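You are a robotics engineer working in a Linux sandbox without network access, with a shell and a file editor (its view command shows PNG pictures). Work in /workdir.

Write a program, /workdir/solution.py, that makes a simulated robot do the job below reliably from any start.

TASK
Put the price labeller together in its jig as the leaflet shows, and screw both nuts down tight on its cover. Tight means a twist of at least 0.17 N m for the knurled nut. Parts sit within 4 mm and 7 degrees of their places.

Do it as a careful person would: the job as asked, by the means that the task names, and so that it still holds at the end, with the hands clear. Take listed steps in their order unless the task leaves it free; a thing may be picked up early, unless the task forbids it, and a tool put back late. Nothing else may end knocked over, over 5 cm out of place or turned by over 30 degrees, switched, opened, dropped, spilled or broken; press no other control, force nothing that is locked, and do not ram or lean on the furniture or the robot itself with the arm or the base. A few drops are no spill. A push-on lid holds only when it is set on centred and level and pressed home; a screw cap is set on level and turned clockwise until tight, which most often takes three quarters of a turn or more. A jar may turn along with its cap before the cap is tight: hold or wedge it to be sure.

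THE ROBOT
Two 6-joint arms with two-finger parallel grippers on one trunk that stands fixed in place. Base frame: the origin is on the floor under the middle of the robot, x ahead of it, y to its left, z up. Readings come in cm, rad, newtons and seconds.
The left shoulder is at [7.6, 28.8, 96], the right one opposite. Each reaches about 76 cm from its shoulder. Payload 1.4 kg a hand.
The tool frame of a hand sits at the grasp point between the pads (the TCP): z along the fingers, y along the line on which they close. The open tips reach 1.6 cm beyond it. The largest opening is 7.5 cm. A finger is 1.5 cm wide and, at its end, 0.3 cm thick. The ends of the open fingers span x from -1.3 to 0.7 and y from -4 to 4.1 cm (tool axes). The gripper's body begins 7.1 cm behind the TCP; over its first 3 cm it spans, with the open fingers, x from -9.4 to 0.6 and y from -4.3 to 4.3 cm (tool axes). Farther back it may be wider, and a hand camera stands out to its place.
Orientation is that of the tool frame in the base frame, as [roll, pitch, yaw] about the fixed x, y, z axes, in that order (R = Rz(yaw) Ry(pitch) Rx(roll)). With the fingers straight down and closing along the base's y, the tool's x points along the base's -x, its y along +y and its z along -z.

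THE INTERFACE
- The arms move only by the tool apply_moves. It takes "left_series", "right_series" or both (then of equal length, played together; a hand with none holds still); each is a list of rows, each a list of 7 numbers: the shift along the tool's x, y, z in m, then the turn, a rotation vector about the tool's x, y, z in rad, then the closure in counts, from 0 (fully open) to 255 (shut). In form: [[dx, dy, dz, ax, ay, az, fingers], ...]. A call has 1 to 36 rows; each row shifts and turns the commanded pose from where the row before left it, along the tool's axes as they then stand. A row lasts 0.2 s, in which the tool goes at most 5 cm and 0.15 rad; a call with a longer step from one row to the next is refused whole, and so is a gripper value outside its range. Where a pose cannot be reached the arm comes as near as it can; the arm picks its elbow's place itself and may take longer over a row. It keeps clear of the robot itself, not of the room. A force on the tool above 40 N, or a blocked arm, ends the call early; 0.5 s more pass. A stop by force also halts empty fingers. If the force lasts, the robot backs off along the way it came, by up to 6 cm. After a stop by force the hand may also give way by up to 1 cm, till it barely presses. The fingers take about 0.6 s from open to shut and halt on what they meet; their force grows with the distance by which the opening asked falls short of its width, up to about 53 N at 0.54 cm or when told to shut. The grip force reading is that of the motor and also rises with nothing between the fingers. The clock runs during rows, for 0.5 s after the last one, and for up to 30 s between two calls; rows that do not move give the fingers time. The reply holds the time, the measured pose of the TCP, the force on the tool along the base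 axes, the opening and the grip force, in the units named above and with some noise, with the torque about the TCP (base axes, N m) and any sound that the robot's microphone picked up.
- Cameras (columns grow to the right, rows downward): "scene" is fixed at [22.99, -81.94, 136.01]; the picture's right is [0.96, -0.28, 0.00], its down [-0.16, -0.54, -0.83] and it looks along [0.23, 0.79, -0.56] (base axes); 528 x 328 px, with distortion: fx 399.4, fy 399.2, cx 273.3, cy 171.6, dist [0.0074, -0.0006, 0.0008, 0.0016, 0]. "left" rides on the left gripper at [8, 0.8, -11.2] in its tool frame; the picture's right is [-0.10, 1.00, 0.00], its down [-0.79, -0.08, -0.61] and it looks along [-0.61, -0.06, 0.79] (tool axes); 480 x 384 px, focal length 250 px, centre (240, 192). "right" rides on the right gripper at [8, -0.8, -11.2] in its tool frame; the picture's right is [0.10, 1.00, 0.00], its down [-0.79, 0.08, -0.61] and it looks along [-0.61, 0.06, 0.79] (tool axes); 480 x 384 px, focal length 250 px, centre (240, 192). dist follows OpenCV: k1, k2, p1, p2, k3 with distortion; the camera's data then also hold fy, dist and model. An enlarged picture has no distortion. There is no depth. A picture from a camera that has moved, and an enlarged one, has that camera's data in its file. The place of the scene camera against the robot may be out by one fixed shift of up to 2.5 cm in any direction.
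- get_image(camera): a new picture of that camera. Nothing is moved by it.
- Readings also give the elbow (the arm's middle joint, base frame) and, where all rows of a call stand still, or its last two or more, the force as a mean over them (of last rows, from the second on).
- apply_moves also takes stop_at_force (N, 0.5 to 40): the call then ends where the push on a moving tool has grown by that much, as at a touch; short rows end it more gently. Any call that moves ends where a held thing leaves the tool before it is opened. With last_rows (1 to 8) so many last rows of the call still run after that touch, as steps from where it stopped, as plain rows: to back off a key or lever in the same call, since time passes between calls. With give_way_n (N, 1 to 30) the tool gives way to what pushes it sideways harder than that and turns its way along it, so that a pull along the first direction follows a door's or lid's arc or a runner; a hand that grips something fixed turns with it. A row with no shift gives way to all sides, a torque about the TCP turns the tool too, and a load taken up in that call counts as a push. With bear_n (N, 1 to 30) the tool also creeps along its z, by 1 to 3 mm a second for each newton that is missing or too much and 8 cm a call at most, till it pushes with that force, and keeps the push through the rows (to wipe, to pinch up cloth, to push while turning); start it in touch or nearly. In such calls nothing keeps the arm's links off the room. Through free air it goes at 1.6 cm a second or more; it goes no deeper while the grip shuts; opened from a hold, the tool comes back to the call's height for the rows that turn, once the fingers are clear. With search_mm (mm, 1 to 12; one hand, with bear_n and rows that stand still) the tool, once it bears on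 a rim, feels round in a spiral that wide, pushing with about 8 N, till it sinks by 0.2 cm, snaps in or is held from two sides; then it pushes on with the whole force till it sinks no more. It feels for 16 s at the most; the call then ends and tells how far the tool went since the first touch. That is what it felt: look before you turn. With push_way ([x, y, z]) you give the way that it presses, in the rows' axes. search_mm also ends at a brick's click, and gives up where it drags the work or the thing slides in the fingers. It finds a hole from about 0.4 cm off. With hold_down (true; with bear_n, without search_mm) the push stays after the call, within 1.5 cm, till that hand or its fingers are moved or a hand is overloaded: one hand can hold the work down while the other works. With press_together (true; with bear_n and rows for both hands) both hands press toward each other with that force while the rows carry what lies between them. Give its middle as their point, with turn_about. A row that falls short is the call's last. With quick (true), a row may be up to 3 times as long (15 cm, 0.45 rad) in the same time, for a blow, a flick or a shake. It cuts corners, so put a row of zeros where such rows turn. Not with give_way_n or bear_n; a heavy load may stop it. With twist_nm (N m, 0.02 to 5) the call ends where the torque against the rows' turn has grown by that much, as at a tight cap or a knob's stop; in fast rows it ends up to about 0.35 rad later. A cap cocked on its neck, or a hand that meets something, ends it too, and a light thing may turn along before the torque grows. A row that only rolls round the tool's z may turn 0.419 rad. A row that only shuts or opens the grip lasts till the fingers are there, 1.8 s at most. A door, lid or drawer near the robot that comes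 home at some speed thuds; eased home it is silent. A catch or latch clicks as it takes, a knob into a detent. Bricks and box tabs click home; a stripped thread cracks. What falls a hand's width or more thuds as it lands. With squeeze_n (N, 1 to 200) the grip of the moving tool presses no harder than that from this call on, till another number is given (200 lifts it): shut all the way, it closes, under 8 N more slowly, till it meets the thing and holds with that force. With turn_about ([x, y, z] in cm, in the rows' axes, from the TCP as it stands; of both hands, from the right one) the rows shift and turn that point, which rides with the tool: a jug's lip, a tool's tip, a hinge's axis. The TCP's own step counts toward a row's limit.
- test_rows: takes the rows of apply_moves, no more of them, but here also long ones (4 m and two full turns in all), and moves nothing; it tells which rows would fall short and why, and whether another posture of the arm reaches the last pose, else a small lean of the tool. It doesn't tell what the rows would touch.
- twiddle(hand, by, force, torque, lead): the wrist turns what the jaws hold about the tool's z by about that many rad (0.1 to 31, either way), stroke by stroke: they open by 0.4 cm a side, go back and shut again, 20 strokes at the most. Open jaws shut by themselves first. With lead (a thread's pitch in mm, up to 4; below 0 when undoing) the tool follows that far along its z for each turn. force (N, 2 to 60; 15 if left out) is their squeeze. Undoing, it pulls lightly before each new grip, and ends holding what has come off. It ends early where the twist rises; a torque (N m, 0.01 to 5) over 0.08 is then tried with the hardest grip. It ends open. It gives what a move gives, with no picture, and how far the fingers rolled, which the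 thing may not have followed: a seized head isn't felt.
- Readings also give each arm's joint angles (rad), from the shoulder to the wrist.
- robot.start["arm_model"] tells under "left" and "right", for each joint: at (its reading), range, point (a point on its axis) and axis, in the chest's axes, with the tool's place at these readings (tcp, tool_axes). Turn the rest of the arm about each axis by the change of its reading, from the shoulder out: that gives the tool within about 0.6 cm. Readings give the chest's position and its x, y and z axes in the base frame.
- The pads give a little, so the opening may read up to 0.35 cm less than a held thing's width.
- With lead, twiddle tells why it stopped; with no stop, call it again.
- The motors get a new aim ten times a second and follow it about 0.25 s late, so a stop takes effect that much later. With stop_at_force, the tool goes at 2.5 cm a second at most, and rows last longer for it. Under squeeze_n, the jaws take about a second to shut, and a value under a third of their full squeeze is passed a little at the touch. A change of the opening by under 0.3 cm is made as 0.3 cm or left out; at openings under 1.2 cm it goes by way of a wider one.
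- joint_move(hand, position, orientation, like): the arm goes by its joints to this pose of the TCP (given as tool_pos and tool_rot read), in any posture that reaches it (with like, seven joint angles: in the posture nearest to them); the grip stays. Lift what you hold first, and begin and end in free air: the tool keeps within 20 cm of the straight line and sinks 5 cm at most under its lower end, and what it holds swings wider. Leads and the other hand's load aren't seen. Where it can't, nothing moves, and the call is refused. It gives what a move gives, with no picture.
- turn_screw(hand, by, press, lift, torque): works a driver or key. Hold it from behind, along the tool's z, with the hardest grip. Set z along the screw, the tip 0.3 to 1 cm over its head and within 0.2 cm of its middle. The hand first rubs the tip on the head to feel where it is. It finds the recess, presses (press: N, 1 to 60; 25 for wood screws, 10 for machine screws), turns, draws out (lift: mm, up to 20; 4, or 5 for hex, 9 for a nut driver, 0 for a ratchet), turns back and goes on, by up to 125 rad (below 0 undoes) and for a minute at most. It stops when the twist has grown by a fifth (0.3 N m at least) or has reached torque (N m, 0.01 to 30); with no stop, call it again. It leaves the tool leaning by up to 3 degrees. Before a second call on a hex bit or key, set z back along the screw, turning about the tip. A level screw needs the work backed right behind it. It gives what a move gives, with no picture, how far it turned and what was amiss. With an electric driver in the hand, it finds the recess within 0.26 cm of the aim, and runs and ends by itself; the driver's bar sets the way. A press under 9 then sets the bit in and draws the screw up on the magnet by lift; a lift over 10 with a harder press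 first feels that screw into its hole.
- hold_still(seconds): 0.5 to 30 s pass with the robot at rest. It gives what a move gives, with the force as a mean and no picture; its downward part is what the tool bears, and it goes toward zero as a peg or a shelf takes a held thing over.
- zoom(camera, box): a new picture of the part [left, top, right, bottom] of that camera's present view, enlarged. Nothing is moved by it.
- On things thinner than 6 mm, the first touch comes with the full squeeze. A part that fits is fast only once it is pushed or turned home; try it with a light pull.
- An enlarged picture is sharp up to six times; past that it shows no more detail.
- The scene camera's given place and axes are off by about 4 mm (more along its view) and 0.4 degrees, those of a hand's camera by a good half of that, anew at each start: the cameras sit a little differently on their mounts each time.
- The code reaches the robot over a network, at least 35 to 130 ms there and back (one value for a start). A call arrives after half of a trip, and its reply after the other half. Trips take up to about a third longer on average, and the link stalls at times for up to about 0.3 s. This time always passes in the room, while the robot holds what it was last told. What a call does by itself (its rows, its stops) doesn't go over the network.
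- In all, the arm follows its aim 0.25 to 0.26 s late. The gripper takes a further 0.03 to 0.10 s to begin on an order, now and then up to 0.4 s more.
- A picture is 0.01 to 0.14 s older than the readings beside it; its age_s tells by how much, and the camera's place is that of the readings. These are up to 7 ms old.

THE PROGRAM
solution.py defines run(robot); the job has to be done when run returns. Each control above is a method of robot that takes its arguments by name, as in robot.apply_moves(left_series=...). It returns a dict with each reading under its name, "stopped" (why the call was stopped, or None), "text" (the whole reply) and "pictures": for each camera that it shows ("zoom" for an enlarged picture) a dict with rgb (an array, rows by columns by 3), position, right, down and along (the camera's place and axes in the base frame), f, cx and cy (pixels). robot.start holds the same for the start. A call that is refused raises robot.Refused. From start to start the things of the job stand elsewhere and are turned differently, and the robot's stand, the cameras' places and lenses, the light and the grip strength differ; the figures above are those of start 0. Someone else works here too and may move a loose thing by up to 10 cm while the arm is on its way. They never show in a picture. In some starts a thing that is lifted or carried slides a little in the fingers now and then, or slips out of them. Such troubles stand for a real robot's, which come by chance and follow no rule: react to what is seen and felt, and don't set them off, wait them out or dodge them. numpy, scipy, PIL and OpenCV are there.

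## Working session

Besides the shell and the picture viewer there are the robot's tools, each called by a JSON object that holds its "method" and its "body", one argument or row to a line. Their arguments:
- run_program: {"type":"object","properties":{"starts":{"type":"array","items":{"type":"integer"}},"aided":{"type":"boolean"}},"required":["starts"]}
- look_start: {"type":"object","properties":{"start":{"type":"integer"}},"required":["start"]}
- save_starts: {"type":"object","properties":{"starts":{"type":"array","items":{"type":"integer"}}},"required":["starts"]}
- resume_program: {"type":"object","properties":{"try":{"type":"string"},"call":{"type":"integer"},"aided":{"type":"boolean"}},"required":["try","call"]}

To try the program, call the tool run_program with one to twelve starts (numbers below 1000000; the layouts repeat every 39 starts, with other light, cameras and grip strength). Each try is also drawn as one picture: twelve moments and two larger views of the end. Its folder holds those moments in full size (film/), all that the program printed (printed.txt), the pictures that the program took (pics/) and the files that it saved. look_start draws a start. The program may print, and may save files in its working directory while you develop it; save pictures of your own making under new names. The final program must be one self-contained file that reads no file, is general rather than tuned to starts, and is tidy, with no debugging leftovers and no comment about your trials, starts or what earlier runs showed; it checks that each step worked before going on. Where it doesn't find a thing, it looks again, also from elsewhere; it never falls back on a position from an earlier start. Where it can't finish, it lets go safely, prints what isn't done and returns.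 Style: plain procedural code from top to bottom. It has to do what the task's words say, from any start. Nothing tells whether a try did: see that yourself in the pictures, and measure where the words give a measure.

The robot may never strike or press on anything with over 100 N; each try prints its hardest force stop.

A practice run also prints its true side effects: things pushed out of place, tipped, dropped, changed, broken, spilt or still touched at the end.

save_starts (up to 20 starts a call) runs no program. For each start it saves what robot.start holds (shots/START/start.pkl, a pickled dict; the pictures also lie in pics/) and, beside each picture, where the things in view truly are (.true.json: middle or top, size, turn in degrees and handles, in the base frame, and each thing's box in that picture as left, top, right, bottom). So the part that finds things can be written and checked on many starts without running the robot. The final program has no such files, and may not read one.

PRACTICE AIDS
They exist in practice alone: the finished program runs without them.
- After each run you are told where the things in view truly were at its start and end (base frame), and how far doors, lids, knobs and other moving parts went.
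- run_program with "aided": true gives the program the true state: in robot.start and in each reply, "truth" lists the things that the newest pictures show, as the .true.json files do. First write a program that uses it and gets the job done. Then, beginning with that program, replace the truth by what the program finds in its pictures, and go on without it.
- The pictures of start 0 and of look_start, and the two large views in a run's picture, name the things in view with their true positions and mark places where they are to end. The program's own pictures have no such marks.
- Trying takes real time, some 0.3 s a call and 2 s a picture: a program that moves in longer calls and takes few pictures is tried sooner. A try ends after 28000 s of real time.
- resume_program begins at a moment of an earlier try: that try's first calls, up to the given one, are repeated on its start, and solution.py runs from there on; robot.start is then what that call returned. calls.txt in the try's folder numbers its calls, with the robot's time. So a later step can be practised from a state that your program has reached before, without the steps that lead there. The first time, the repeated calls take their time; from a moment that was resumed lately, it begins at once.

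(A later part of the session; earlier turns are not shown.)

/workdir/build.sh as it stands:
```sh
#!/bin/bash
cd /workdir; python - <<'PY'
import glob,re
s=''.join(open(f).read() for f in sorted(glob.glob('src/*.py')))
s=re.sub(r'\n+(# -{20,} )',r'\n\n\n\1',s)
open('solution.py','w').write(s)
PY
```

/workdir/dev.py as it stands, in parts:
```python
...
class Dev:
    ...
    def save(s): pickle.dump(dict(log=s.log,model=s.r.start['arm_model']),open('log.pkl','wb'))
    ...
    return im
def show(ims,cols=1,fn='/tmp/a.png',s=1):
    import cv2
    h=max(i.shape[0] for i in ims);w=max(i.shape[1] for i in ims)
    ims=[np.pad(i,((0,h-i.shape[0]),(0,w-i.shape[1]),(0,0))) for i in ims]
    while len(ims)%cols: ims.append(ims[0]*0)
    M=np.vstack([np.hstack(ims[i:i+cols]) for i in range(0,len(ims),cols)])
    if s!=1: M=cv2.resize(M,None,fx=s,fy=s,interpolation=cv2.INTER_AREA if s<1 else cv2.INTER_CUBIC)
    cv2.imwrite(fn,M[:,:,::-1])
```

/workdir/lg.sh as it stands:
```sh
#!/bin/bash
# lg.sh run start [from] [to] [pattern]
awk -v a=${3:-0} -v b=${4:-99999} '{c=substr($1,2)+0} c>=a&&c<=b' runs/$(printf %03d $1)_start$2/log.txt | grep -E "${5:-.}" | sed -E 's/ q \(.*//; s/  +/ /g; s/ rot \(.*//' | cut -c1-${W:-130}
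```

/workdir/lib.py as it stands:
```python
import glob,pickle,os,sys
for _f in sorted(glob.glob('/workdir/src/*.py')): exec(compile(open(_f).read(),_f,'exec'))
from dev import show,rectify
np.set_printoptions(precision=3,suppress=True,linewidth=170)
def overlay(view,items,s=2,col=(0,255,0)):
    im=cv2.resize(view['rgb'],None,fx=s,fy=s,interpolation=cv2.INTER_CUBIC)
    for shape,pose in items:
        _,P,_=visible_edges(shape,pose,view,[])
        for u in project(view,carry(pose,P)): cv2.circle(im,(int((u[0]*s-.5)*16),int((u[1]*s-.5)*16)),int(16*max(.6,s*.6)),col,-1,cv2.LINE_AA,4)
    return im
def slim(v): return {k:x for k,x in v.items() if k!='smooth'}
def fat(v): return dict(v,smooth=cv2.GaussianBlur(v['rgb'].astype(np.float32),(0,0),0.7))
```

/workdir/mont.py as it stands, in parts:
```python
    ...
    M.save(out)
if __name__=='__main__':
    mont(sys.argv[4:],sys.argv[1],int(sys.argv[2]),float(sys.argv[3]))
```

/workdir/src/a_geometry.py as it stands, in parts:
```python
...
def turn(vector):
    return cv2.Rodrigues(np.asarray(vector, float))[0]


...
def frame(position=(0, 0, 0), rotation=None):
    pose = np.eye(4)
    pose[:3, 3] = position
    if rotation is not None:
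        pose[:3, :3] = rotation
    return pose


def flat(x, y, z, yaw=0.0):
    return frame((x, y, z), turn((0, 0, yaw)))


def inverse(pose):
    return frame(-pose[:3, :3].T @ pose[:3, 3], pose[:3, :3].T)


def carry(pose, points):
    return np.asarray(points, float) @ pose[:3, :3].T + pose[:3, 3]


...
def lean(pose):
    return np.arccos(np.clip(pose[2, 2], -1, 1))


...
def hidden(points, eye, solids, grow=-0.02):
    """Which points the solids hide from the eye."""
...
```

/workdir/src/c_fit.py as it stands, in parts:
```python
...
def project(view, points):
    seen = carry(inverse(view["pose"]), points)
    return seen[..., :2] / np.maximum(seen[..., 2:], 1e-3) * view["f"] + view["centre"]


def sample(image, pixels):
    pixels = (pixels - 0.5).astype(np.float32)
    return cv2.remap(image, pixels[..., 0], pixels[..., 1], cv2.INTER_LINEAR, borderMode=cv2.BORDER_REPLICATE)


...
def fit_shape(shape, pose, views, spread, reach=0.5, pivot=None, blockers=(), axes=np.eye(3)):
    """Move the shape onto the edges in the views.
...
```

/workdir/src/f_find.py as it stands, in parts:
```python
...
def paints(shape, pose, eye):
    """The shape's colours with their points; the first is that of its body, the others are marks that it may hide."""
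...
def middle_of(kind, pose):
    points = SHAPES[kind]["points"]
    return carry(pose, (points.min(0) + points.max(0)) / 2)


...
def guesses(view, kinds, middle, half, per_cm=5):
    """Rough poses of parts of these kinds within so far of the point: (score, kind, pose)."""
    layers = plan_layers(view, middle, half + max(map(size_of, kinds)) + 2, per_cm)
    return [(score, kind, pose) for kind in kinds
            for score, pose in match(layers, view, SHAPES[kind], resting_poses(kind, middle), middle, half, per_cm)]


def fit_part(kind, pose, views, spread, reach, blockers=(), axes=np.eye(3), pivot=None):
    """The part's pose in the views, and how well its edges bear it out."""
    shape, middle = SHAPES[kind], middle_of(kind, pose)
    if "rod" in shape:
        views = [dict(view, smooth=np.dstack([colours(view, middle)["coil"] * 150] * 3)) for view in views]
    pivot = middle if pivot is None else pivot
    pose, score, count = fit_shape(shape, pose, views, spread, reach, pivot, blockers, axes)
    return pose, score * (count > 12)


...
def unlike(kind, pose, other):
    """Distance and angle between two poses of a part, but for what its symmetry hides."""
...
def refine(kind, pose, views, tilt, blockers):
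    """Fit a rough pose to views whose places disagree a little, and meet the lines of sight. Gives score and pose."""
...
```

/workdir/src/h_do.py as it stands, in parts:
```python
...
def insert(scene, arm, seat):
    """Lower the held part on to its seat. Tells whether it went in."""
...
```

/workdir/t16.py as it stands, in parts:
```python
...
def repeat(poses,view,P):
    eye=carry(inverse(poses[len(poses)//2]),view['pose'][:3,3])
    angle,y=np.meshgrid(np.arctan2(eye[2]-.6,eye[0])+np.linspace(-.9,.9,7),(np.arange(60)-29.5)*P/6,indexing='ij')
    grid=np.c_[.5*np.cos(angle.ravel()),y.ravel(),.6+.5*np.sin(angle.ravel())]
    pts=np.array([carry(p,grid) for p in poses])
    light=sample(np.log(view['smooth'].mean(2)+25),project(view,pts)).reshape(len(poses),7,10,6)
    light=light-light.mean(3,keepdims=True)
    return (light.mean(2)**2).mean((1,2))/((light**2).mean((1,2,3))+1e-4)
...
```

{"method": "run_program", "body": {
  "starts": [29,21,24,3,9,12],
  "aided": true
}}

```text
start 29: the program ran to its end; ended at 1669 s after 891 calls; force stops 0; side effects: none; picture: runs/045_start29/film.png
truly, at the start (base frame, cm): label roll middle [37.4, 15.6, 75.1], turned 169.0 degrees; feed wheel middle [40.4, 42.1, 75.4], turned 1.0 degrees; ink roller middle [50.5, 17.8, 75.0], turned 130.0 degrees; print head middle [45.4, 27.2, 75.9], turned -59.0 degrees; return spring middle [34.7, -0.1, 74.6], turned 66.0 degrees; squeeze lever middle [36.3, 31.9, 75.8], turned 178.0 degrees; labeller cover middle [47.0, -30.6, 76.1], turned 6.0 degrees; knurled nut middle [39.9, -41.6, 74.6], turned -24.0 degrees; knurled nut middle [40.5, -18.8, 75.4], turned -53.0 degrees; cover board middle [46.7, -27.3, 74.8], turned -84.0 degrees; labeller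 case middle [51.2, 1.1, 77.3], turned -90.0 degrees; labeller jig middle [51.0, 1.0, 75.2], turned -90.0 degrees; labeller parts board middle [48.5, 31.0, 75.2], turned -90.0 degrees
truly, at the end (base frame, cm): label roll middle [37.4, 15.6, 75.1], turned 169.0 degrees; feed wheel middle [40.0, 45.3, 75.0], turned 1.0 degrees; ink roller middle [50.5, 17.8, 75.0], turned 130.0 degrees; print head middle [46.2, 30.8, 75.9], turned -77.0 degrees; return spring middle [34.7, -0.1, 74.6], turned 66.0 degrees; squeeze lever middle [36.3, 31.8, 75.8], turned 178.0 degrees; labeller cover middle [47.0, -30.6, 76.1], turned 6.0 degrees; knurled nut middle [39.9, -41.6, 74.6], turned -24.0 degrees; knurled nut middle [40.5, -18.8, 75.4], turned -53.0 degrees; labeller parts board middle [48.5, 31.0, 75.2], turned -90.0 degrees; small toilet cleaner bottle middle [66.6, 55.1, 82.9], turned 78.0 degrees; labeller case middle [51.2, 1.1, 77.3], turned -90.0 degrees; labeller jig middle [51.0, 1.0, 75.2], turned -90.0 degrees; small bathroom cleaner bottle middle [74.4, 55.2, 82.9], turned -84.0 degrees; cover board middle [46.7, -27.3, 74.8], turned -84.0 degrees; ticket board middle [56.0, 67.0, 75.0], turned -90.0 degrees
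truly, parts that move: yellow display tray left inner wall turns from 90 (shut) to 0 (open) degrees: 0 at the start, 0 to 0 on the way, 0 at the end; yellow display tray left outer wall turns from 90 (shut) to 0 (open) degrees: 0 at the start, 0 to 0 on the way, 0 at the end; yellow display tray left back ear turns from 90 (shut) to 0 (open) degrees: 0 at the start, 0 to 0 on the way, 0 at the end; yellow display tray left wall top turns from 90 (shut) to 0 (open) degrees: 0 at the start, 0 to 0 on the way, 0 at the end; yellow display tray left front ear turns from 90 (shut) to 0 (open) degrees: 0 at the start, 0 to 0 on the way, 0 at the end
0>0:0 0>0:0 90>0:1 164>0:2 0>0:0 0>0:0 18>18:0 18>18:0 0>0:0 90>0:4
VERDICT head 229!! roller 79!! wheel 399!! lever 372!! spring 186!! roll 200!! cover 321!! nut 132!! nut 108!! 891

start 21: the program ran to its end; ended at 1725 s after 901 calls; force stops 0; side effects: none; picture: runs/045_start21/film.png
truly, at the start (base frame, cm): label roll middle [42.7, 4.5, 75.6], turned -54.0 degrees; feed wheel middle [60.8, 18.9, 75.8], turned -118.0 degrees; ink roller middle [38.5, -8.6, 75.0], turned 105.0 degrees; print head middle [54.7, 14.2, 75.9], turned 132.0 degrees; return spring middle [33.5, 18.6, 74.6], turned 71.0 degrees; squeeze lever middle [33.9, 0.2, 75.0], turned -108.0 degrees; labeller cover middle [53.1, -48.6, 76.1], turned 2.0 degrees; knurled nut middle [36.1, -26.9, 74.6], turned -113.0 degrees; knurled nut middle [36.5, -16.8, 74.6], turned -155.0 degrees; labeller jig middle [56.0, -14.0, 75.2], turned -90.0 degrees; labeller case middle [56.2, -13.9, 77.3], turned -90.0 degrees; labeller parts board middle [53.5, 16.0, 75.2], turned -90.0 degrees; cover board middle [53.1, -45.3, 74.8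], turned -88.0 degrees
truly, at the end (base frame, cm): label roll middle [42.7, 4.5, 75.6], turned -54.0 degrees; feed wheel middle [51.8, 21.5, 75.8], turned -113.0 degrees; ink roller middle [37.5, -7.3, 74.7], turned 37.0 degrees; print head middle [41.3, -15.1, 75.2], turned 133.0 degrees; return spring middle [33.5, 18.6, 74.6], turned 71.0 degrees; squeeze lever middle [33.9, 0.2, 75.0], turned -108.0 degrees; labeller cover middle [53.1, -48.6, 76.1], turned 2.0 degrees; knurled nut middle [36.1, -26.9, 74.6], turned -113.0 degrees; knurled nut middle [36.5, -16.8, 74.6], turned -155.0 degrees; labeller case middle [56.2, -13.9, 77.3], turned -90.0 degrees; labeller jig middle [56.0, -14.0, 75.2], turned -90.0 degrees; labeller parts board middle [53.5, 16.0, 75.2], turned -90.0 degrees; bathroom cleaner ticket middle [58.6, 56.8, 77.1], turned -90.0 degrees; cover board middle [53.1, -45.3, 74.8], turned -88.0 degrees
truly, parts that move: yellow display tray left inner wall turns from 90 (shut) to 0 (open) degrees: 0 at the start, 0 to 0 on the way, 0 at the end; yellow display tray left back ear turns from 90 (shut) to 0 (open) degrees: 0 at the start, 0 to 0 on the way, 0 at the end; yellow display tray left wall top turns from 90 (shut) to 0 (open) degrees: 0 at the start, 0 to 0 on the way, 0 at the end; yellow display tray left outer wall turns from 90 (shut) to 0 (open) degrees: 0 at the start, 0 to 0 on the way, 0 at the end; yellow display tray left front ear turns from 90 (shut) to 0 (open) degrees: 0 at the start, 0 to 0 on the way, 0 at the end
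0>0:0 164>0:2 0>0:0 90>0:1
Traceback (most recent call last):
  File "/workdir/harness.py", line 103, in go
    try: body(Proxy(robot))
         ~~~~^^^^^^^^^^^^^^
  File "solution.py", line 34, in body
    part['stops']=0;lib.locate(sc,part,part['pose'])
                    ~~~~~~~~~~^^^^^^^^^^^^^^^^^^^^^^
  File "/workdir/harness.py", line 40, in g
    x=f(*a,**k);after(x,b,*a,**k);return x
  File "/workdir/src/h_do.py", line 277, in locate
    return found or search(scene, part, middle_of(part["kind"], pose))
                    ~~~~~~^^^^^^^^^^^^^^^^^^^^^^^^^^^^^^^^^^^^^^^^^^^^
  File "/workdir/harness.py", line 40, in g
    x=f(*a,**k);after(x,b,*a,**k);return x
  File "/workdir/src/f_find.py", line 538, in search
    scan(scene, middle, [part["kind"]], aside)
    ~~~~^^^^^^^^^^^^^^^^^^^^^^^^^^^^^^^^^^^^^^
  File "/workdir/src/f_find.py", line 423, in scan
    if pose is None or swing(arm, pose):
                       ~~~~~^^^^^^^^^^^
  File "/workdir/src/d_arm.py", line 280, in swing
    return play(arm, paced(arm, best[1], 4.0 if arm["load"] is None else 2.5))
  File "/workdir/src/d_arm.py", line 153, in play
    reply = arm["robot"].apply_moves(**{arm["name"] + "_series": rows[:36]}, **options)
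  File "/workdir/harness.py", line 29, in call
    if S['calls']>S.get('cap',1100): raise RuntimeError('call cap')
                                     ^^^^^^^^^^^^^^^^^^^^^^^^^^^^^^
RuntimeError: call cap

VERDICT head 185!! roller 163!! wheel 302!! lever 265!! spring 451!! roll 225!! cover 349!! nut 132!! nut 132!! 901

start 24: the program ran to its end; ended at 1745 s after 901 calls; force stops 0; side effects: none; picture: runs/045_start24/film.png
truly, at the start (base frame, cm): label roll middle [40.5, 32.6, 75.6], turned 30.0 degrees; ink roller middle [31.9, -4.3, 75.0], turned -168.0 degrees; print head middle [42.9, 19.2, 75.9], turned -108.0 degrees; return spring middle [37.8, 8.0, 74.6], turned 144.0 degrees; squeeze lever middle [24.4, 22.1, 75.0], turned 104.0 degrees; labeller cover middle [36.8, -38.5, 76.1], turned 180.0 degrees; knurled nut middle [57.6, -20.4, 74.6], turned 145.0 degrees; knurled nut middle [51.3, -38.8, 75.4], turned 0.0 degrees; cover board middle [42.1, -37.2, 74.8], turned -91.0 degrees; labeller jig middle [46.0, -9.0, 75.2], turned -90.0 degrees; labeller parts board middle [43.5, 21.0, 75.2], turned -90.0 degrees; labeller case middle [46.2, -8.9, 77.3], turned -90.0 degrees; labeller leaflet middle [72.4, -13.8, 87.3], turned -94.0 degrees
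truly, at the end (base frame, cm): label roll middle [40.5, 32.6, 75.6], turned 30.0 degrees; feed wheel middle [72.3, 20.4, 75.0], turned -152.0 degrees; ink roller middle [31.9, -4.3, 75.0], turned -168.0 degrees; print head middle [34.9, -6.0, 75.2], turned 146.0 degrees; return spring middle [37.8, 8.0, 74.6], turned 144.0 degrees; squeeze lever middle [24.4, 22.1, 75.0], turned 104.0 degrees; labeller cover middle [36.8, -38.5, 76.1], turned 180.0 degrees; knurled nut middle [57.6, -20.4, 74.6], turned 145.0 degrees; knurled nut middle [51.3, -38.8, 75.4], turned 0.0 degrees; labeller case middle [46.2, -8.9, 77.3], turned -90.0 degrees; labeller jig middle [46.0, -9.0, 75.2], turned -90.0 degrees; labeller leaflet middle [72.4, -13.8, 87.3], turned -94.0 degrees; labeller parts board middle [43.5, 21.0, 75.2], turned -90.0 degrees; cover board middle [42.1, -37.2, 74.8], turned -91.0 degrees; cistern block box middle [56.0, -58.5, 78.1], turned -86.0 degrees
truly, parts that move: yellow display tray left inner wall turns from 90 (shut) to 0 (open) degrees: 0 at the start, 0 to 0 on the way, 0 at the end; yellow display tray left wall top turns from 90 (shut) to 0 (open) degrees: 0 at the start, 0 to 0 on the way, 0 at the end; yellow display tray left outer wall turns from 90 (shut) to 0 (open) degrees: 0 at the start, 0 to 0 on the way, 0 at the end; yellow display tray left back ear turns from 90 (shut) to 0 (open) degrees: 0 at the start, 0 to 0 on the way, 0 at the end; yellow display tray left front ear turns from 90 (shut) to 0 (open) degrees: 0 at the start, 0 to 0 on the way, 0 at the end
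90>90:0
Traceback (most recent call last):
  File "/workdir/harness.py", line 103, in go
    try: body(Proxy(robot))
         ~~~~^^^^^^^^^^^^^^
  File "solution.py", line 27, in body
    if not part['found'] and not lib.search(sc,part,sc['jig'][:3,3]): out.append('lost');break
                                 ~~~~~~~~~~^^^^^^^^^^^^^^^^^^^^^^^^^
  File "/workdir/harness.py", line 40, in g
    x=f(*a,**k);after(x,b,*a,**k);return x
  File "/workdir/src/f_find.py", line 541, in search
    if confirm(scene, part, 0.5, least):
       ~~~~~~~^^^^^^^^^^^^^^^^^^^^^^^^^
  File "/workdir/src/f_find.py", line 524, in confirm
    if examine(scene, part, pose, least):
       ~~~~~~~^^^^^^^^^^^^^^^^^^^^^^^^^^
  File "/workdir/src/f_find.py", line 487, in examine
    view = look_from(arm, middle, 21 if size < 8 else 32, aside, pitch, size + 1.5)
  File "/workdir/src/f_find.py", line 371, in look_from
    return look(arm, None if half is None else around(target, half))
  File "/workdir/harness.py", line 40, in g
    x=f(*a,**k);after(x,b,*a,**k);return x
  File "/workdir/src/d_arm.py", line 306, in look
    picture = arm["robot"].zoom(camera=arm["name"], box=box)["pictures"]["zoom"]
              ~~~~~~~~~~~~~~~~~^^^^^^^^^^^^^^^^^^^^^^^^^^^^^
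  File "/workdir/harness.py", line 29, in call
    if S['calls']>S.get('cap',1100): raise RuntimeError('call cap')
                                     ^^^^^^^^^^^^^^^^^^^^^^^^^^^^^^
RuntimeError: call cap

VERDICT head 135!! roller 125!! wheel 376!! lever 401!! spring 246!! roll 405!! cover 311!! nut 132!! nut 108!! 901

start 3: the program ran to its end; ended at 1416 s after 688 calls; force stops 0; side effects: none; picture: runs/045_start3/film.png
truly, at the start (base frame, cm): label roll middle [38.6, 16.1, 75.9], turned 85.0 degrees; feed wheel middle [69.0, 29.5, 75.0], turned -59.0 degrees; ink roller middle [43.9, 19.3, 75.8], turned 87.0 degrees; print head middle [50.8, 22.9, 75.9], turned -167.0 degrees; return spring middle [35.4, 28.8, 75.4], turned 59.0 degrees; squeeze lever middle [29.3, 30.8, 75.0], turned 100.0 degrees; labeller cover middle [47.7, -36.7, 76.1], turned 180.0 degrees; knurled nut middle [49.5, -20.7, 74.6], turned 2.0 degrees; knurled nut middle [41.3, -23.8, 75.2], turned -64.0 degrees; labeller parts board middle [48.5, 26.0, 75.2], turned -90.0 degrees; labeller jig middle [51.0, -4.0, 75.2], turned -90.0 degrees; labeller case middle [51.2, -3.9, 77.3], turned -90.0 degrees; cover board middle [47.6, -34.5, 74.8], turned -93.0 degrees
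truly, at the end (base frame, cm): label roll middle [38.6, 16.1, 75.9], turned 85.0 degrees; feed wheel middle [69.0, 29.5, 75.0], turned -59.0 degrees; ink roller middle [43.9, 19.3, 75.8], turned 87.0 degrees; print head middle [32.2, 2.7, 75.1], turned -147.0 degrees; return spring middle [35.4, 28.8, 75.4], turned 59.0 degrees; squeeze lever middle [29.3, 30.8, 75.0], turned 100.0 degrees; labeller cover middle [47.7, -36.7, 76.1], turned 180.0 degrees; knurled nut middle [49.5, -20.7, 74.6], turned 2.0 degrees; knurled nut middle [41.3, -23.8, 75.2], turned -64.0 degrees; labeller case middle [51.2, -3.9, 77.3], turned -90.0 degrees; labeller jig middle [51.0, -4.0, 75.2], turned -90.0 degrees; labeller parts board middle [48.5, 26.0, 75.2], turned -90.0 degrees; cover board middle [47.6, -34.5, 74.8], turned -93.0 degrees; cistern block box middle [61.0, -53.5, 78.1], turned -86.0 degrees
truly, parts that move: yellow display tray left inner wall turns from 90 (shut) to 0 (open) degrees: 0 at the start, 0 to 0 on the way, 0 at the end; yellow display tray left outer wall turns from 90 (shut) to 0 (open) degrees: 0 at the start, 0 to 0 on the way, 0 at the end; yellow display tray left back ear turns from 90 (shut) to 0 (open) degrees: 0 at the start, 0 to 0 on the way, 0 at the end; yellow display tray left wall top turns from 90 (shut) to 0 (open) degrees: 0 at the start, 0 to 0 on the way, 0 at the end; yellow display tray left front ear turns from 90 (shut) to 0 (open) degrees: 0 at the start, 0 to 0 on the way, 0 at the end
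0>0:0 90>0:1 0>0:0 0>0:0 133>0:5 0>0:0 73>0:1 0>0:0 0>0:0 90>0:3
VERDICT head 203!! roller 147!! wheel 349!! lever 435!! spring 420!! roll 231!! cover 331!! nut 132!! nut 114!! 688

start 9: the program ran to its end; ended at 1838 s after 901 calls; force stops 0; side effects: none; picture: runs/045_start9/film.png
truly, at the start (base frame, cm): label roll middle [56.7, 16.7, 75.9], turned -81.0 degrees; feed wheel middle [44.1, 2.5, 75.0], turned -150.0 degrees; ink roller middle [34.5, 8.9, 75.0], turned -148.0 degrees; print head middle [55.3, 25.6, 75.9], turned 105.0 degrees; return spring middle [42.5, 16.5, 75.4], turned -174.0 degrees; squeeze lever middle [42.1, 34.2, 75.8], turned 10.0 degrees; labeller cover middle [50.6, -35.2, 76.1], turned -6.0 degrees; knurled nut middle [37.7, -8.4, 74.6], turned 140.0 degrees; knurled nut middle [52.6, -22.5, 75.4], turned -115.0 degrees; labeller parts board middle [53.5, 26.0, 75.2], turned -90.0 degrees; labeller case middle [56.2, -3.9, 77.3], turned -90.0 degrees; labeller jig middle [56.0, -4.0, 75.2], turned -90.0 degrees; cover board middle [51.0, -31.9, 74.8], turned -96.0 degrees
truly, at the end (base frame, cm): label roll middle [56.7, 16.7, 75.9], turned -81.0 degrees; feed wheel middle [44.1, 2.5, 75.0], turned -150.0 degrees; print head middle [40.0, 1.4, 75.2], turned -118.0 degrees; return spring middle [42.5, 16.5, 75.4], turned -174.0 degrees; squeeze lever middle [42.1, 34.2, 75.8], turned 10.0 degrees; labeller cover middle [50.6, -35.2, 76.1], turned -6.0 degrees; knurled nut middle [37.7, -8.4, 74.6], turned 140.0 degrees; knurled nut middle [52.6, -22.5, 75.4], turned -115.0 degrees; cover board middle [51.0, -31.9, 74.8], turned -96.0 degrees; labeller parts board middle [53.5, 26.0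, 75.2], turned -90.0 degrees; bleach ticket middle [58.6, 57.2, 77.1], turned -90.0 degrees
truly, parts that move: yellow display tray left inner wall turns from 90 (shut) to 0 (open) degrees: 0 at the start, 0 to 0 on the way, 0 at the end; yellow display tray left outer wall turns from 90 (shut) to 0 (open) degrees: 0 at the start, 0 to 0 on the way, 0 at the end; yellow display tray left back ear turns from 90 (shut) to 0 (open) degrees: 0 at the start, 0 to 0 on the way, 0 at the end; yellow display tray left wall top turns from 90 (shut) to 0 (open) degrees: 0 at the start, 0 to 0 on the way, 0 at the end; yellow display tray left front ear turns from 90 (shut) to 0 (open) degrees: 0 at the start, 0 to 0 on the way, 0 at the end
0>0:0 164>0:2 133>90:5 90>0:1 0>0:0
Traceback (most recent call last):
  File "/workdir/harness.py", line 103, in go
    try: body(Proxy(robot))
         ~~~~^^^^^^^^^^^^^^
  File "solution.py", line 28, in body
    tumble(sc,part,rnd);lib.locate(sc,part,part['pose']);t=truth();first=t and t['tilt']
                        ~~~~~~~~~~^^^^^^^^^^^^^^^^^^^^^^
  File "/workdir/harness.py", line 40, in g
    x=f(*a,**k);after(x,b,*a,**k);return x
  File "/workdir/src/h_do.py", line 277, in locate
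    return found or search(scene, part, middle_of(part["kind"], pose))
                    ~~~~~~^^^^^^^^^^^^^^^^^^^^^^^^^^^^^^^^^^^^^^^^^^^^
  File "/workdir/harness.py", line 40, in g
    x=f(*a,**k);after(x,b,*a,**k);return x
  File "/workdir/src/f_find.py", line 538, in search
    scan(scene, middle, [part["kind"]], aside)
    ~~~~^^^^^^^^^^^^^^^^^^^^^^^^^^^^^^^^^^^^^^
  File "/workdir/src/f_find.py", line 423, in scan
    if pose is None or swing(arm, pose):
                       ~~~~~^^^^^^^^^^^
  File "/workdir/src/d_arm.py", line 280, in swing
    return play(arm, paced(arm, best[1], 4.0 if arm["load"] is None else 2.5))
  File "/workdir/src/d_arm.py", line 153, in play
    reply = arm["robot"].apply_moves(**{arm["name"] + "_series": rows[:36]}, **options)
  File "/workdir/harness.py", line 29, in call
    if S['calls']>S.get('cap',1100): raise RuntimeError('call cap')
                                     ^^^^^^^^^^^^^^^^^^^^^^^^^^^^^^
RuntimeError: call cap

VERDICT head 176!! roller 193!! wheel 95!! lever 441!! spring 301!! roll 190!! cover 319!! nut 132!! nut 108!! 901

start 12: the program ran to its end; ended at 1303 s after 633 calls; force stops 0; side effects: none; picture: runs/045_start12/film.png
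truly, at the start (base frame, cm): label roll middle [39.6, 12.3, 75.1], turned -166.0 degrees; feed wheel middle [56.1, 43.8, 75.0], turned 175.0 degrees; ink roller middle [69.8, 32.0, 75.0], turned 3.0 degrees; print head middle [48.7, 33.0, 75.9], turned -178.0 degrees; return spring middle [36.0, 38.8, 75.4], turned 24.0 degrees; squeeze lever middle [41.5, 32.1, 75.8], turned -96.0 degrees; labeller cover middle [54.4, -33.0, 76.1], turned 24.0 degrees; knurled nut middle [54.1, -16.2, 74.6], turned -102.0 degrees; knurled nut middle [39.8, -3.2, 74.6], turned -171.0 degrees; labeller parts board middle [49.3, 28.0, 75.2], turned -95.0 degrees; labeller jig middle [56.0, 1.0, 75.2], turned -90.0 degrees; labeller case middle [56.2, 1.1, 77.3], turned -90.0 degrees; cover board middle [49.6, -31.3, 74.8], turned -82.0 degrees
truly, at the end (base frame, cm): label roll middle [39.6, 12.3, 75.1], turned -166.0 degrees; feed wheel middle [56.1, 43.8, 75.0], turned 175.0 degrees; ink roller middle [69.8, 32.0, 75.0], turned 3.0 degrees; print head middle [36.1, 5.2, 75.1], turned 146.0 degrees; return spring middle [36.0, 38.8, 75.4], turned 24.0 degrees; squeeze lever middle [41.5, 32.1, 75.8], turned -96.0 degrees; labeller cover middle [54.4, -33.0, 76.1], turned 24.0 degrees; knurled nut middle [54.1, -16.2, 74.6], turned -102.0 degrees; knurled nut middle [39.8, -3.2, 74.6], turned -171.0 degrees; labeller case middle [56.2, 1.1, 77.3], turned -90.0 degrees; labeller jig middle [56.0, 1.0, 75.2], turned -90.0 degrees; labeller parts board middle [49.3, 28.0, 75.2], turned -95.0 degrees; cover board middle [49.6, -31.3, 74.8], turned -82.0 degrees
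truly, parts that move: yellow display tray left inner wall turns from 90 (shut) to 0 (open) degrees: 0 at the start, 0 to 0 on the way, 0 at the end; yellow display tray left wall top turns from 90 (shut) to 0 (open) degrees: 0 at the start, 0 to 0 on the way, 0 at the end; yellow display tray left front ear turns from 90 (shut) to 0 (open) degrees: 0 at the start, 0 to 0 on the way, 0 at the end; yellow display tray left outer wall turns from 90 (shut) to 0 (open) degrees: 0 at the start, 0 to 0 on the way, 0 at the end
90>0:2 0>0:0 164>0:4 90>90:5 164>0:2
VERDICT head 217!! roller 272!! wheel 376!! lever 374!! spring 484!! roll 205!! cover 342!! nut 132!! nut 132!! 633
```

```bash
cd /workdir; ./build.sh; ls -la runs/045_*/H.pkl; cat > th.py <<'EOF'
"""tumbled head dataset"""
from lib import *
from PIL import Image
K='print head'
def load(runs=('045',)):
    D=[]
    for f in sorted(g for r in runs for g in glob.glob(f'/workdir/runs/{r}_start*/H.pkl')):
        for d in pickle.load(open(f,'rb')):
            d['tag']=f.split('_start')[1].split('/')[0]+':'+str(d['call']);D.append(d)
    return D
def near(d): return d['truth'] is not None and np.linalg.norm(middle_of(K,d['rough'])[:2]-np.array(d['truth']['centre'][:2]))<3.5
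def sheet(items,s=.45,n=6):
    ims=[]
    for tag,v,pose in items:
        im=cv2.resize(overlay(v,[] if pose is None else [(SHAPES[K],pose)],1),(int(480*s),int(384*s)),interpolation=cv2.INTER_AREA);cv2.putText(im,tag,(3,12),0,.42,(255,255,0),1);ims.append(im)
    ims+=[ims[0]*0]*(-len(ims)%n)
    Image.fromarray(np.vstack([np.hstack(ims[i:i+n]) for i in range(0,len(ims),n)])).save('/tmp/a.png')
if __name__=='__main__':
    D=load()
    for s in sorted({d['tag'].split(':')[0] for d in D}):
        print(s,' '.join(f"{d['call']}:{d['truth']['tilt'] if near(d) else 'x'}/{np.degrees(lean(d['got'][1])):.0f}/{d['got'][0]*100:.0f}" for d in D if d['tag'].startswith(s+':')))
EOF
python th.py
```

```text
-rw-r--r-- 1 agent agent 43362158 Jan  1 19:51 runs/045_start12/H.pkl
-rw-r--r-- 1 agent agent 68919038 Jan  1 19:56 runs/045_start21/H.pkl
-rw-r--r-- 1 agent agent 60030593 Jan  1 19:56 runs/045_start24/H.pkl
-rw-r--r-- 1 agent agent 70030383 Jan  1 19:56 runs/045_start29/H.pkl
-rw-r--r-- 1 agent agent 50029702 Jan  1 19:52 runs/045_start3/H.pkl
-rw-r--r-- 1 agent agent 64475365 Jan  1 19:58 runs/045_start9/H.pkl
12 155:0/1/79 180:x/127/23 186:90/90/74 190:90/90/66 210:90/89/65 214:90/89/62 235:0/1/88 253:0/95/19 259:0/1/70 278:x/21/0 284:164/163/82 288:164/163/81 308:90/90/73 312:90/91/47 333:164/164/72 337:164/164/72 358:90/90/76 362:90/90/66 386:0/1/80 405:x/123/13 411:90/89/67 415:90/89/59 436:164/166/93 440:164/163/86 460:90/89/73 464:90/90/72 484:164/164/70 488:164/167/77 509:90/90/79 513:90/90/71 533:164/167/71 537:164/169/73 558:90/90/74 577:x/91/17 583:164/164/89 587:164/164/86 609:90/91/73 613:90/89/75 633:0/1/74
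21 157:0/0/84 183:0/2/59 189:0/1/76 207:x/75/12 213:164/162/69 217:164/161/78 239:90/90/50 245:90/90/81 249:90/90/55 269:0/1/89 288:0/98/21 294:0/1/80 311:x/33/0 319:x/91/40 329:x/163/50 340:90/91/71 344:90/90/77 366:0/0/88 384:90/89/15 390:90/89/0 396:x/140/50 402:x/132/41 408:x/99/40 430:x/76/16 451:x/79/40 483:x/167/35 488:90/90/0 492:x/71/60 496:x/122/48 505:x/172/40 512:x/86/35 519:x/134/41 526:x/84/38 540:x/147/33 596:x/88/40 602:x/83/32 608:x/75/60 614:x/91/40 629:x/82/41 635:90/90/0 641:x/144/33 647:x/83/46 653:x/82/39 671:x/94/33 687:x/89/18 733:x/132/53 740:x/170/41 745:90/100/32 750:x/78/33 757:x/138/34 762:x/172/39 768:x/133/44 773:x/122/51 787:x/166/37 847:x/107/26 853:x/127/39 859:x/81/41 865:x/74/59 871:90/89/0 878:x/100/39 885:x/169/39 891:x/138/54
24 157:0/0/83 186:90/88/34 192:90/87/25 198:x/104/48 205:x/76/36 212:x/137/46 241:x/91/43 252:x/163/39 295:x/173/34 302:x/172/47 306:90/81/0 313:x/95/36 322:x/87/19 328:x/173/43 334:x/97/23 341:x/132/34 354:90/118/40 416:x/126/35 422:x/77/22 426:90/99/30 432:x/91/33 439:x/89/29 446:x/90/50 452:x/85/11 458:x/89/13 529:x/96/17 535:x/78/1 542:x/115/41 549:x/97/56 556:90/92/15 562:x/125/21 568:x/121/40 574:x/127/32 603:x/91/48 609:x/158/41 618:x/166/15 664:x/105/30 670:x/99/20 674:90/87/6 680:x/110/23 688:x/175/46 695:x/168/38 701:x/128/35 707:x/69/47 734:x/97/34 786:x/167/29 790:90/84/4 794:90/99/49 799:x/87/28 809:x/100/40 813:x/84/9 820:x/90/11 826:x/135/18 897:x/102/17
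29 155:0/0/86 183:0/13/40 189:0/1/81 208:0/1/91 225:x/66/0 231:90/90/67 235:90/91/86 256:0/1/84 273:x/142/18 279:164/163/85 283:164/163/82 304:90/91/83 308:90/91/86 328:0/1/89 346:0/7/23 352:0/1/81 371:0/88/26 377:0/1/90 395:x/135/10 401:18/16/82 419:18/17/87 437:x/12/40 443:0/0/90 461:90/91/29 467:90/91/19 471:x/92/38 477:90/111/54 487:x/100/53 522:x/172/19 543:x/126/41 549:x/166/46 553:x/69/59 560:x/93/36 570:x/78/30 576:x/178/47 582:x/86/39 588:x/86/30 625:x/171/55 636:x/76/40 656:x/133/41 663:x/152/42 668:x/156/35 675:x/129/46 683:x/73/40 690:x/137/58 696:x/135/21 701:x/158/63 707:x/165/48 713:x/92/47 722:x/79/21 728:x/125/46 735:x/89/47 741:x/163/50 773:x/96/46 801:90/138/55 811:90/89/69 815:90/90/68 835:164/164/80 839:164/162/72 859:90/89/53 865:90/90/70 869:90/89/77 891:0/1/84
3 155:0/1/93 182:0/130/34 188:0/1/92 206:x/39/0 212:90/90/83 216:90/90/70 237:0/1/83 257:0/3/39 263:0/1/82 282:x/116/22 288:0/0/95 308:133/136/40 314:133/130/89 318:133/131/66 340:164/162/91 344:164/163/74 364:90/90/71 368:90/90/71 388:90/172/39 394:90/90/75 398:90/90/73 419:164/161/70 423:164/161/77 443:90/90/87 447:90/91/82 467:0/2/79 481:x/4/0 487:0/1/88 505:x/140/42 511:73/80/48 517:73/74/83 521:73/73/87 544:0/1/87 560:x/43/0 566:0/0/88 584:0/12/38 590:0/1/89 609:90/87/41 615:90/89/74 619:90/90/70 639:164/163/88 643:164/164/94 664:90/90/67 668:90/90/63 688:0/1/83
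9 155:0/0/87 179:0/98/23 185:0/1/85 203:164/77/32 209:164/164/76 213:164/164/76 235:90/90/77 239:90/90/68 261:0/1/91 279:x/131/33 285:133/133/69 289:133/132/67 310:164/163/81 314:164/166/88 335:90/90/77 339:90/90/76 359:164/164/92 363:164/164/73 384:90/89/74 388:90/90/60 409:90/90/74 413:90/91/73 426:x/70/12 432:90/90/63 451:x/94/35 457:90/89/27 461:x/84/46 479:x/102/36 486:x/124/49 546:x/127/41 552:x/169/38 559:x/178/40 564:90/91/85 568:90/123/35 591:0/1/93 610:0/1/65 628:x/128/29 634:90/90/14 638:x/105/0 657:x/157/33 666:x/83/46 690:x/128/41 724:90/93/46 731:x/96/32 738:x/87/42 745:x/169/43 754:x/79/35 760:x/169/57 767:x/74/20 772:x/106/30 839:x/167/26 845:x/166/18 851:x/135/54 857:x/95/32 867:x/77/21 873:x/89/34 880:x/143/37 886:x/88/41
```

```bash
cd /workdir; cat > /tmp/p4.py <<'EOF'
import sys; sys.path.insert(0,'/workdir')
from th import *
D={d['tag']:d for d in load()}
items=[]
for t in '21:390 21:488 21:635 24:192 24:306 24:556 29:467 29:477 9:457 9:634 9:724 12:312'.split():
    d=D[t]
    items+=[(t+f" {d['got'][0]:.2f}",fat(v),d['got'][1]) for v in d['views'][:2]]
sheet(items,.48,6)
EOF
python /tmp/p4.py; ./lg.sh 45 12 380 640 'PLAN|pick|LOCATED|STOP|FAIL|TUMB'
```

```text
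[386] LOCATED head True [('(-19.3,4.5,1.1)', 0)]
[395] pick head True w 3.53/3.54
[400] TUMBLED
[411] LOCATED head True [('(-5.8,-19.1,1.2)', 90)]
[415] PLAN head right cost 4.7 pitch -7 open 4.7 via (-16.0,-28.0,3.3) y31 T23
[424] pick head True w 3.53/3.54
[436] LOCATED head True [('(-16.7,-27.2,1.8)', 164)]
[440] PLAN head right cost 5.1 pitch 52 open 3.5 via (-18.0,-20.0,2.4) y-163 T123
[448] pick head True w 2.32/2.35
[460] LOCATED head True [('(-16.3,-19.3,1.8)', 90)]
[464] PLAN head right cost 3.1 pitch -21 open 3.5 via (-14.0,2.0,2.6) y34 T16
[472] pick head True w 2.36/2.35
[484] LOCATED head True [('(-15.2,1.0,1.0)', 164)]
[488] PLAN head right cost 5.1 pitch 48 open 3.5 via (-20.0,-16.0,1.9) y-116 T116
[497] pick head True w 2.32/2.35
[509] LOCATED head True [('(-19.0,-14.6,1.8)', 90)]
[513] PLAN head right cost 3.2 pitch -21 open 3.5 via (-20.0,2.0,2.6) y51 T16
[521] pick head True w 2.36/2.35
[533] LOCATED head True [('(-20.5,1.3,1.0)', 164)]
[537] PLAN head right cost 5.2 pitch 46 open 3.5 via (-20.0,-16.0,2.4) y162 T113
[546] pick head True w 2.36/2.35
[558] LOCATED head True [('(-19.1,-15.9,1.8)', 90)]
[567] pick head True w 2.36/2.35
[572] TUMBLED
[583] LOCATED head True [('(-15.7,-20.5,1.0)', 164)]
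[587] PLAN head left cost 5.2 pitch 39 open 3.5 via (-14.0,22.0,3.2) y15 T90
[597] pick head True w 2.36/2.35
[609] LOCATED head True [('(-13.5,22.3,2.6)', 90)]
[613] PLAN head left cost 3.2 pitch 49 open 3.5 via (-20.0,4.0,2.2) y-114 T0
[621] pick head True w 2.36/2.35
[633] LOCATED head True [('(-19.3,4.5,1.1)', 0)]
```

View /tmp/a.png

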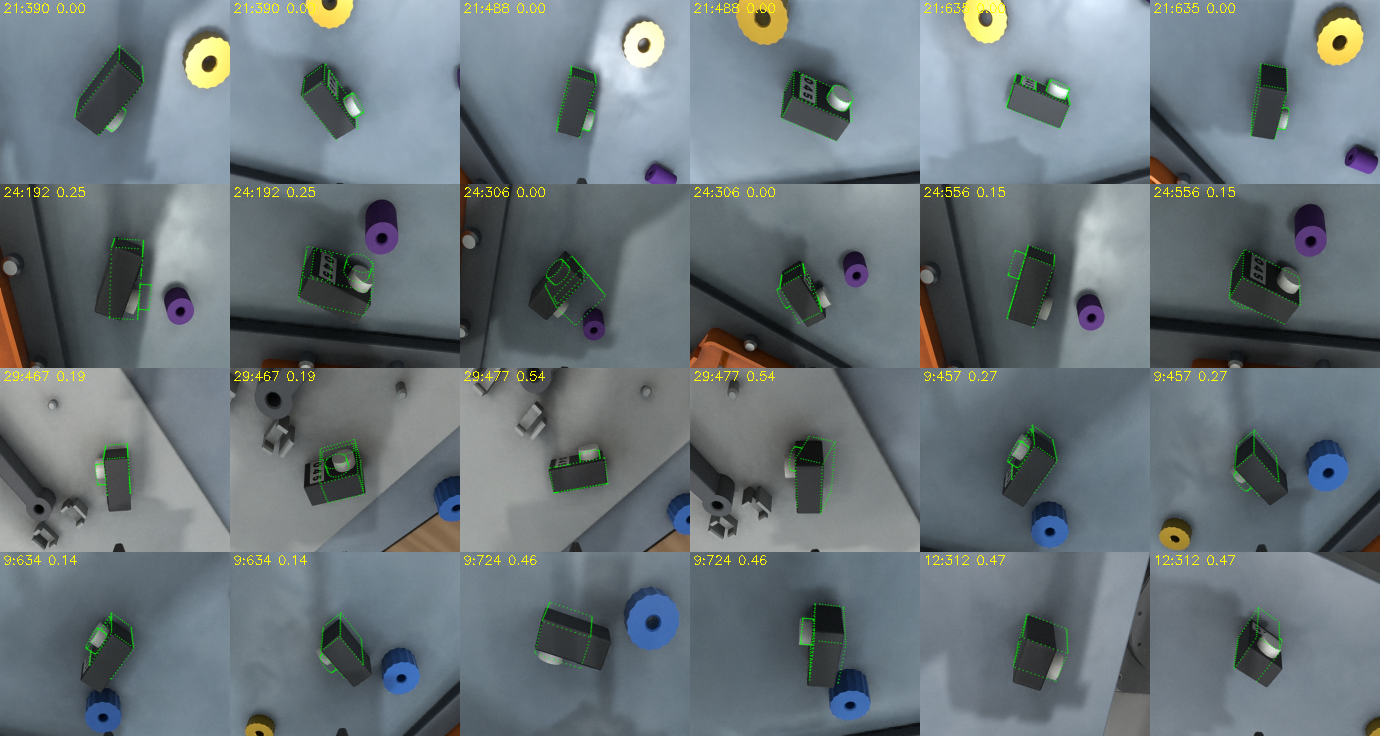

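```bash
cd /workdir; cat > /tmp/p4.py <<'EOF'
import sys; sys.path.insert(0,'/workdir')
from th import *
D={d['tag']:d for d in load()}
items=[]
for t in '12:415 12:464 12:513 12:613 9:339 9:388 9:413 3:368 3:398'.split():
    d=D[t]
    items+=[(t+f" {d['got'][0]:.2f}",fat(v),d['got'][1]) for v in d['views'][:2]]
    print(t,d['got'][1][2,:3].round(2),d['truth']['yaw'])
sheet(items,.48,6)
EOF
python /tmp/p4.py; ./lg.sh 45 12 460 484
```

```text
12:415 [-0.   -1.    0.02] -129.0
12:464 [-1.   -0.01 -0.  ] 104.0
12:513 [-1.    0.01 -0.  ] 160.0
12:613 [ 1.   -0.01  0.01] -166.0
9:339 [-1.    0.    0.01] 157.0
9:388 [ 1.   -0.    0.01] 167.0
9:413 [-1.    0.   -0.01] 169.0
3:368 [1. 0. 0.] -86.0
3:398 [-1.   -0.01 -0.  ] -86.0
[460] identify print head 0.73 (-16.1,-19.5,1.8) y-20 T89
[460] TRUE ([39.1, -18.6, 75.8], 104.0, 90) 
[460] LOCATED head True [('(-16.3,-19.3,1.8)', 90)]
[464] identify print head 0.72 (-16.2,-19.6,1.9) y-92 T90
[464] TRUE ([39.1, -18.6, 75.8], 104.0, 90) 
[464] PLAN head right cost 3.1 pitch -21 open 3.5 via (-14.0,2.0,2.6) y34 T16
[467] approach (-1.7,1.1,-2.8)
[468] sight head 0.71 (-0.9,-0.1,-0.2) deg(-0.3,0.2,-0.1)
[469] approach (0.8,0.6,0.8)
[470] approach (-0.5,0.1,-0.2)
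[472] move z9.3 (-0.6,0.3,0.0) F (0.1,-0.3,-1.1) w2.36
[472] pick head True w 2.36/2.35
[473] sight head 0.68 (0.9,-0.1,0.2) deg(0.2,-3.0,-0.0)
[475] approach (-2.5,-0.8,-3.4)
[476] move z3.1 (-2.2,-1.0,-1.8) F (-0.8,0.2,1.0) w2.36
[477] relax (-0.7,1.2,0.2) F (-0.2,0.3,-0.3)
[479] move z9.3 (1.3,1.3,1.4) F (0.9,1.0,-1.8) w3.04
[484] identify print head 0.70 (-15.9,0.5,1.0) y47 T164
[484] TRUE ([40.2, 1.7, 75.0], 137.0, 164) 
[484] LOCATED head True [('(-15.2,1.0,1.0)', 164)]
```

View /tmp/a.png

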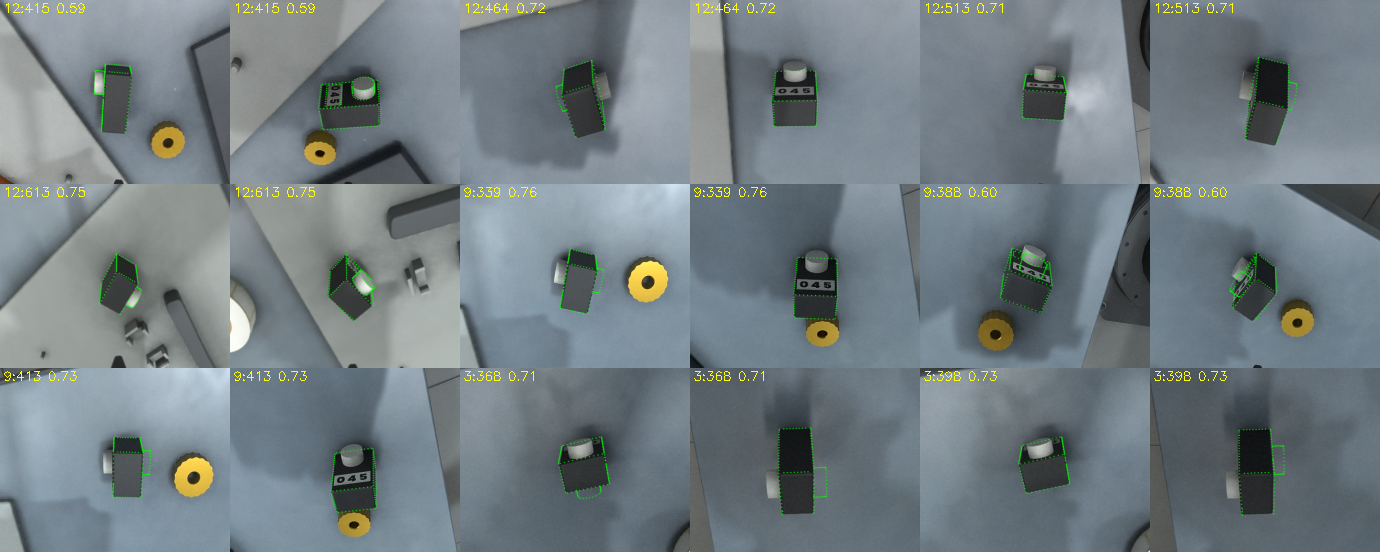

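```bash
cd /workdir; cat > /tmp/lab.py <<'EOF'
import sys; sys.path.insert(0,'/workdir')
import lib
from th import *
from multiprocessing import Pool
D=[d for d in load() if near(d) and len(d['views'])==2]
sh=SHAPES[K];paint=dict(sh['paint'])
def ev(pose,views,bl):
    return sum((lambda f:(f[1]-.45)*f[2])(fit_shape(sh,pose,[v],np.repeat([.2,.04],3),.4,middle_of(K,pose),bl)) for v in views)
def label(i):
    d=D[i];views=[fat(v) for v in d['views']]
    for v in views:
        rgb=v['rgb'];vv,u=np.mgrid[4:rgb.shape[0]:8,4:rgb.shape[1]:8];rays=np.c_[(np.c_[u.ravel(),vv.ravel()]-v['centre'])/v['f'],np.ones(u.size)]
        v['free']=cv2.resize((~hidden(carry(v['pose'],25*rays),v['pose'][:3,3],v['blockers'],grow=.25)).reshape(u.shape).astype(np.float32),rgb.shape[1::-1])
    sh['paint']={'dark':paint['dark']}
    t=d['truth'];c=np.array(t['centre'])
    z=TABLE+.8*any(np.all(np.abs(carry(inverse(b),c)[:2])<(14.8,9.8)) for b in d['things'])
    found=sorted([e for v in views for e in guesses(v,[K],np.r_[c[:2],z],2.5,8) if abs(np.degrees(lean(e[2]))-t['tilt'])<25],key=lambda e:-e[0])
    starts=[]
    for _,_,p in found:
        if len(starts)<5 and all(np.any(np.array(unlike(K,p,o))>(.5,.28)) for o in starts): starts.append(p)
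    if not starts: return None
    fits=[refine(K,p,views,.15,d['blockers']) for p in starts]
    best=max(fits,key=lambda f:f[0])[1];B=flat(0,0,.8)
    fits+=[refine(K,best@B@frame(rotation=turn(np.pi*a))@inverse(B),views,.15,d['blockers']) for a in np.eye(3)]
    fits=[f for f in fits if abs(np.degrees(lean(f[1]))-t['tilt'])<12]
    if not fits: return None
    s,p=max(fits,key=lambda f:ev(f[1],views,d['blockers']))
    sh['paint']=paint;L=[]
    for v in views:
        free=v['free']>=.99;light=np.log(v['smooth'].mean(2)+4)-np.log(np.median(v['smooth'].max(2)[free])+4)
        P=paints(sh,p,v['pose'][:3,3]);L.append([np.median(sample(light.astype(np.float32),project(v,P[n])[None])) if len(P[n]) else np.nan for n in('dark','pale')])
    return d['tag'],t['tilt'],s,p,np.array(L)
if __name__=='__main__':
    with Pool(2) as P: R=[r for r in P.map(label,range(len(D))) if r]
    pickle.dump(R,open('/workdir/head_labels.pkl','wb'));print(len(D),len(R))
    for lo,hi in ((0,30),(60,100),(120,180)):
        r=[x for x in R if lo<=x[1]<=hi];L=np.vstack([x[4] for x in r])
        print(lo,len(r),'score',np.percentile([x[2] for x in r],[0,5,25,50]).round(2),'dark',np.nanpercentile(L[:,0],[5,50,95,100]).round(2),'knob',np.nanpercentile(L[:,1],[0,5,25,50,95]).round(2),'diff',np.nanpercentile(L[:,1]-L[:,0],[0,5,50]).round(2))
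    print([(x[0],round(x[2],2)) for x in R if x[2]<.65])
EOF
cd /tmp; time OMP_NUM_THREADS=1 OPENBLAS_NUM_THREADS=1 python lab.py
```

```text
165 165
0 48 score [0.66 0.77 0.82 0.86] dark [-1.03 -0.9  -0.77 -0.64] knob [0.25 0.28 0.33 0.37 0.49] diff [1.   1.14 1.28]
60 81 score [0.39 0.65 0.77 0.81] dark [-1.51 -0.91 -0.64 -0.3 ] knob [-0.92 -0.42 -0.32 -0.2   0.16] diff [0.14 0.38 0.81]
120 36 score [0.68 0.72 0.78 0.85] dark [-1.26 -0.91 -0.69 -0.61] knob [nan nan nan nan nan] diff [nan nan nan]
[('12:214', np.float64(0.62)), ('29:859', np.float64(0.61)), ('3:511', np.float64(0.39)), ('3:521', np.float64(0.65)), ('3:668', np.float64(0.62))]
numpy/lib/_nanfunctions_impl.py:1406: RuntimeWarning: All-NaN slice encountered
  return _nanquantile_unchecked(

real	4m3.518s
user	7m58.171s
sys	0m0.360s
```

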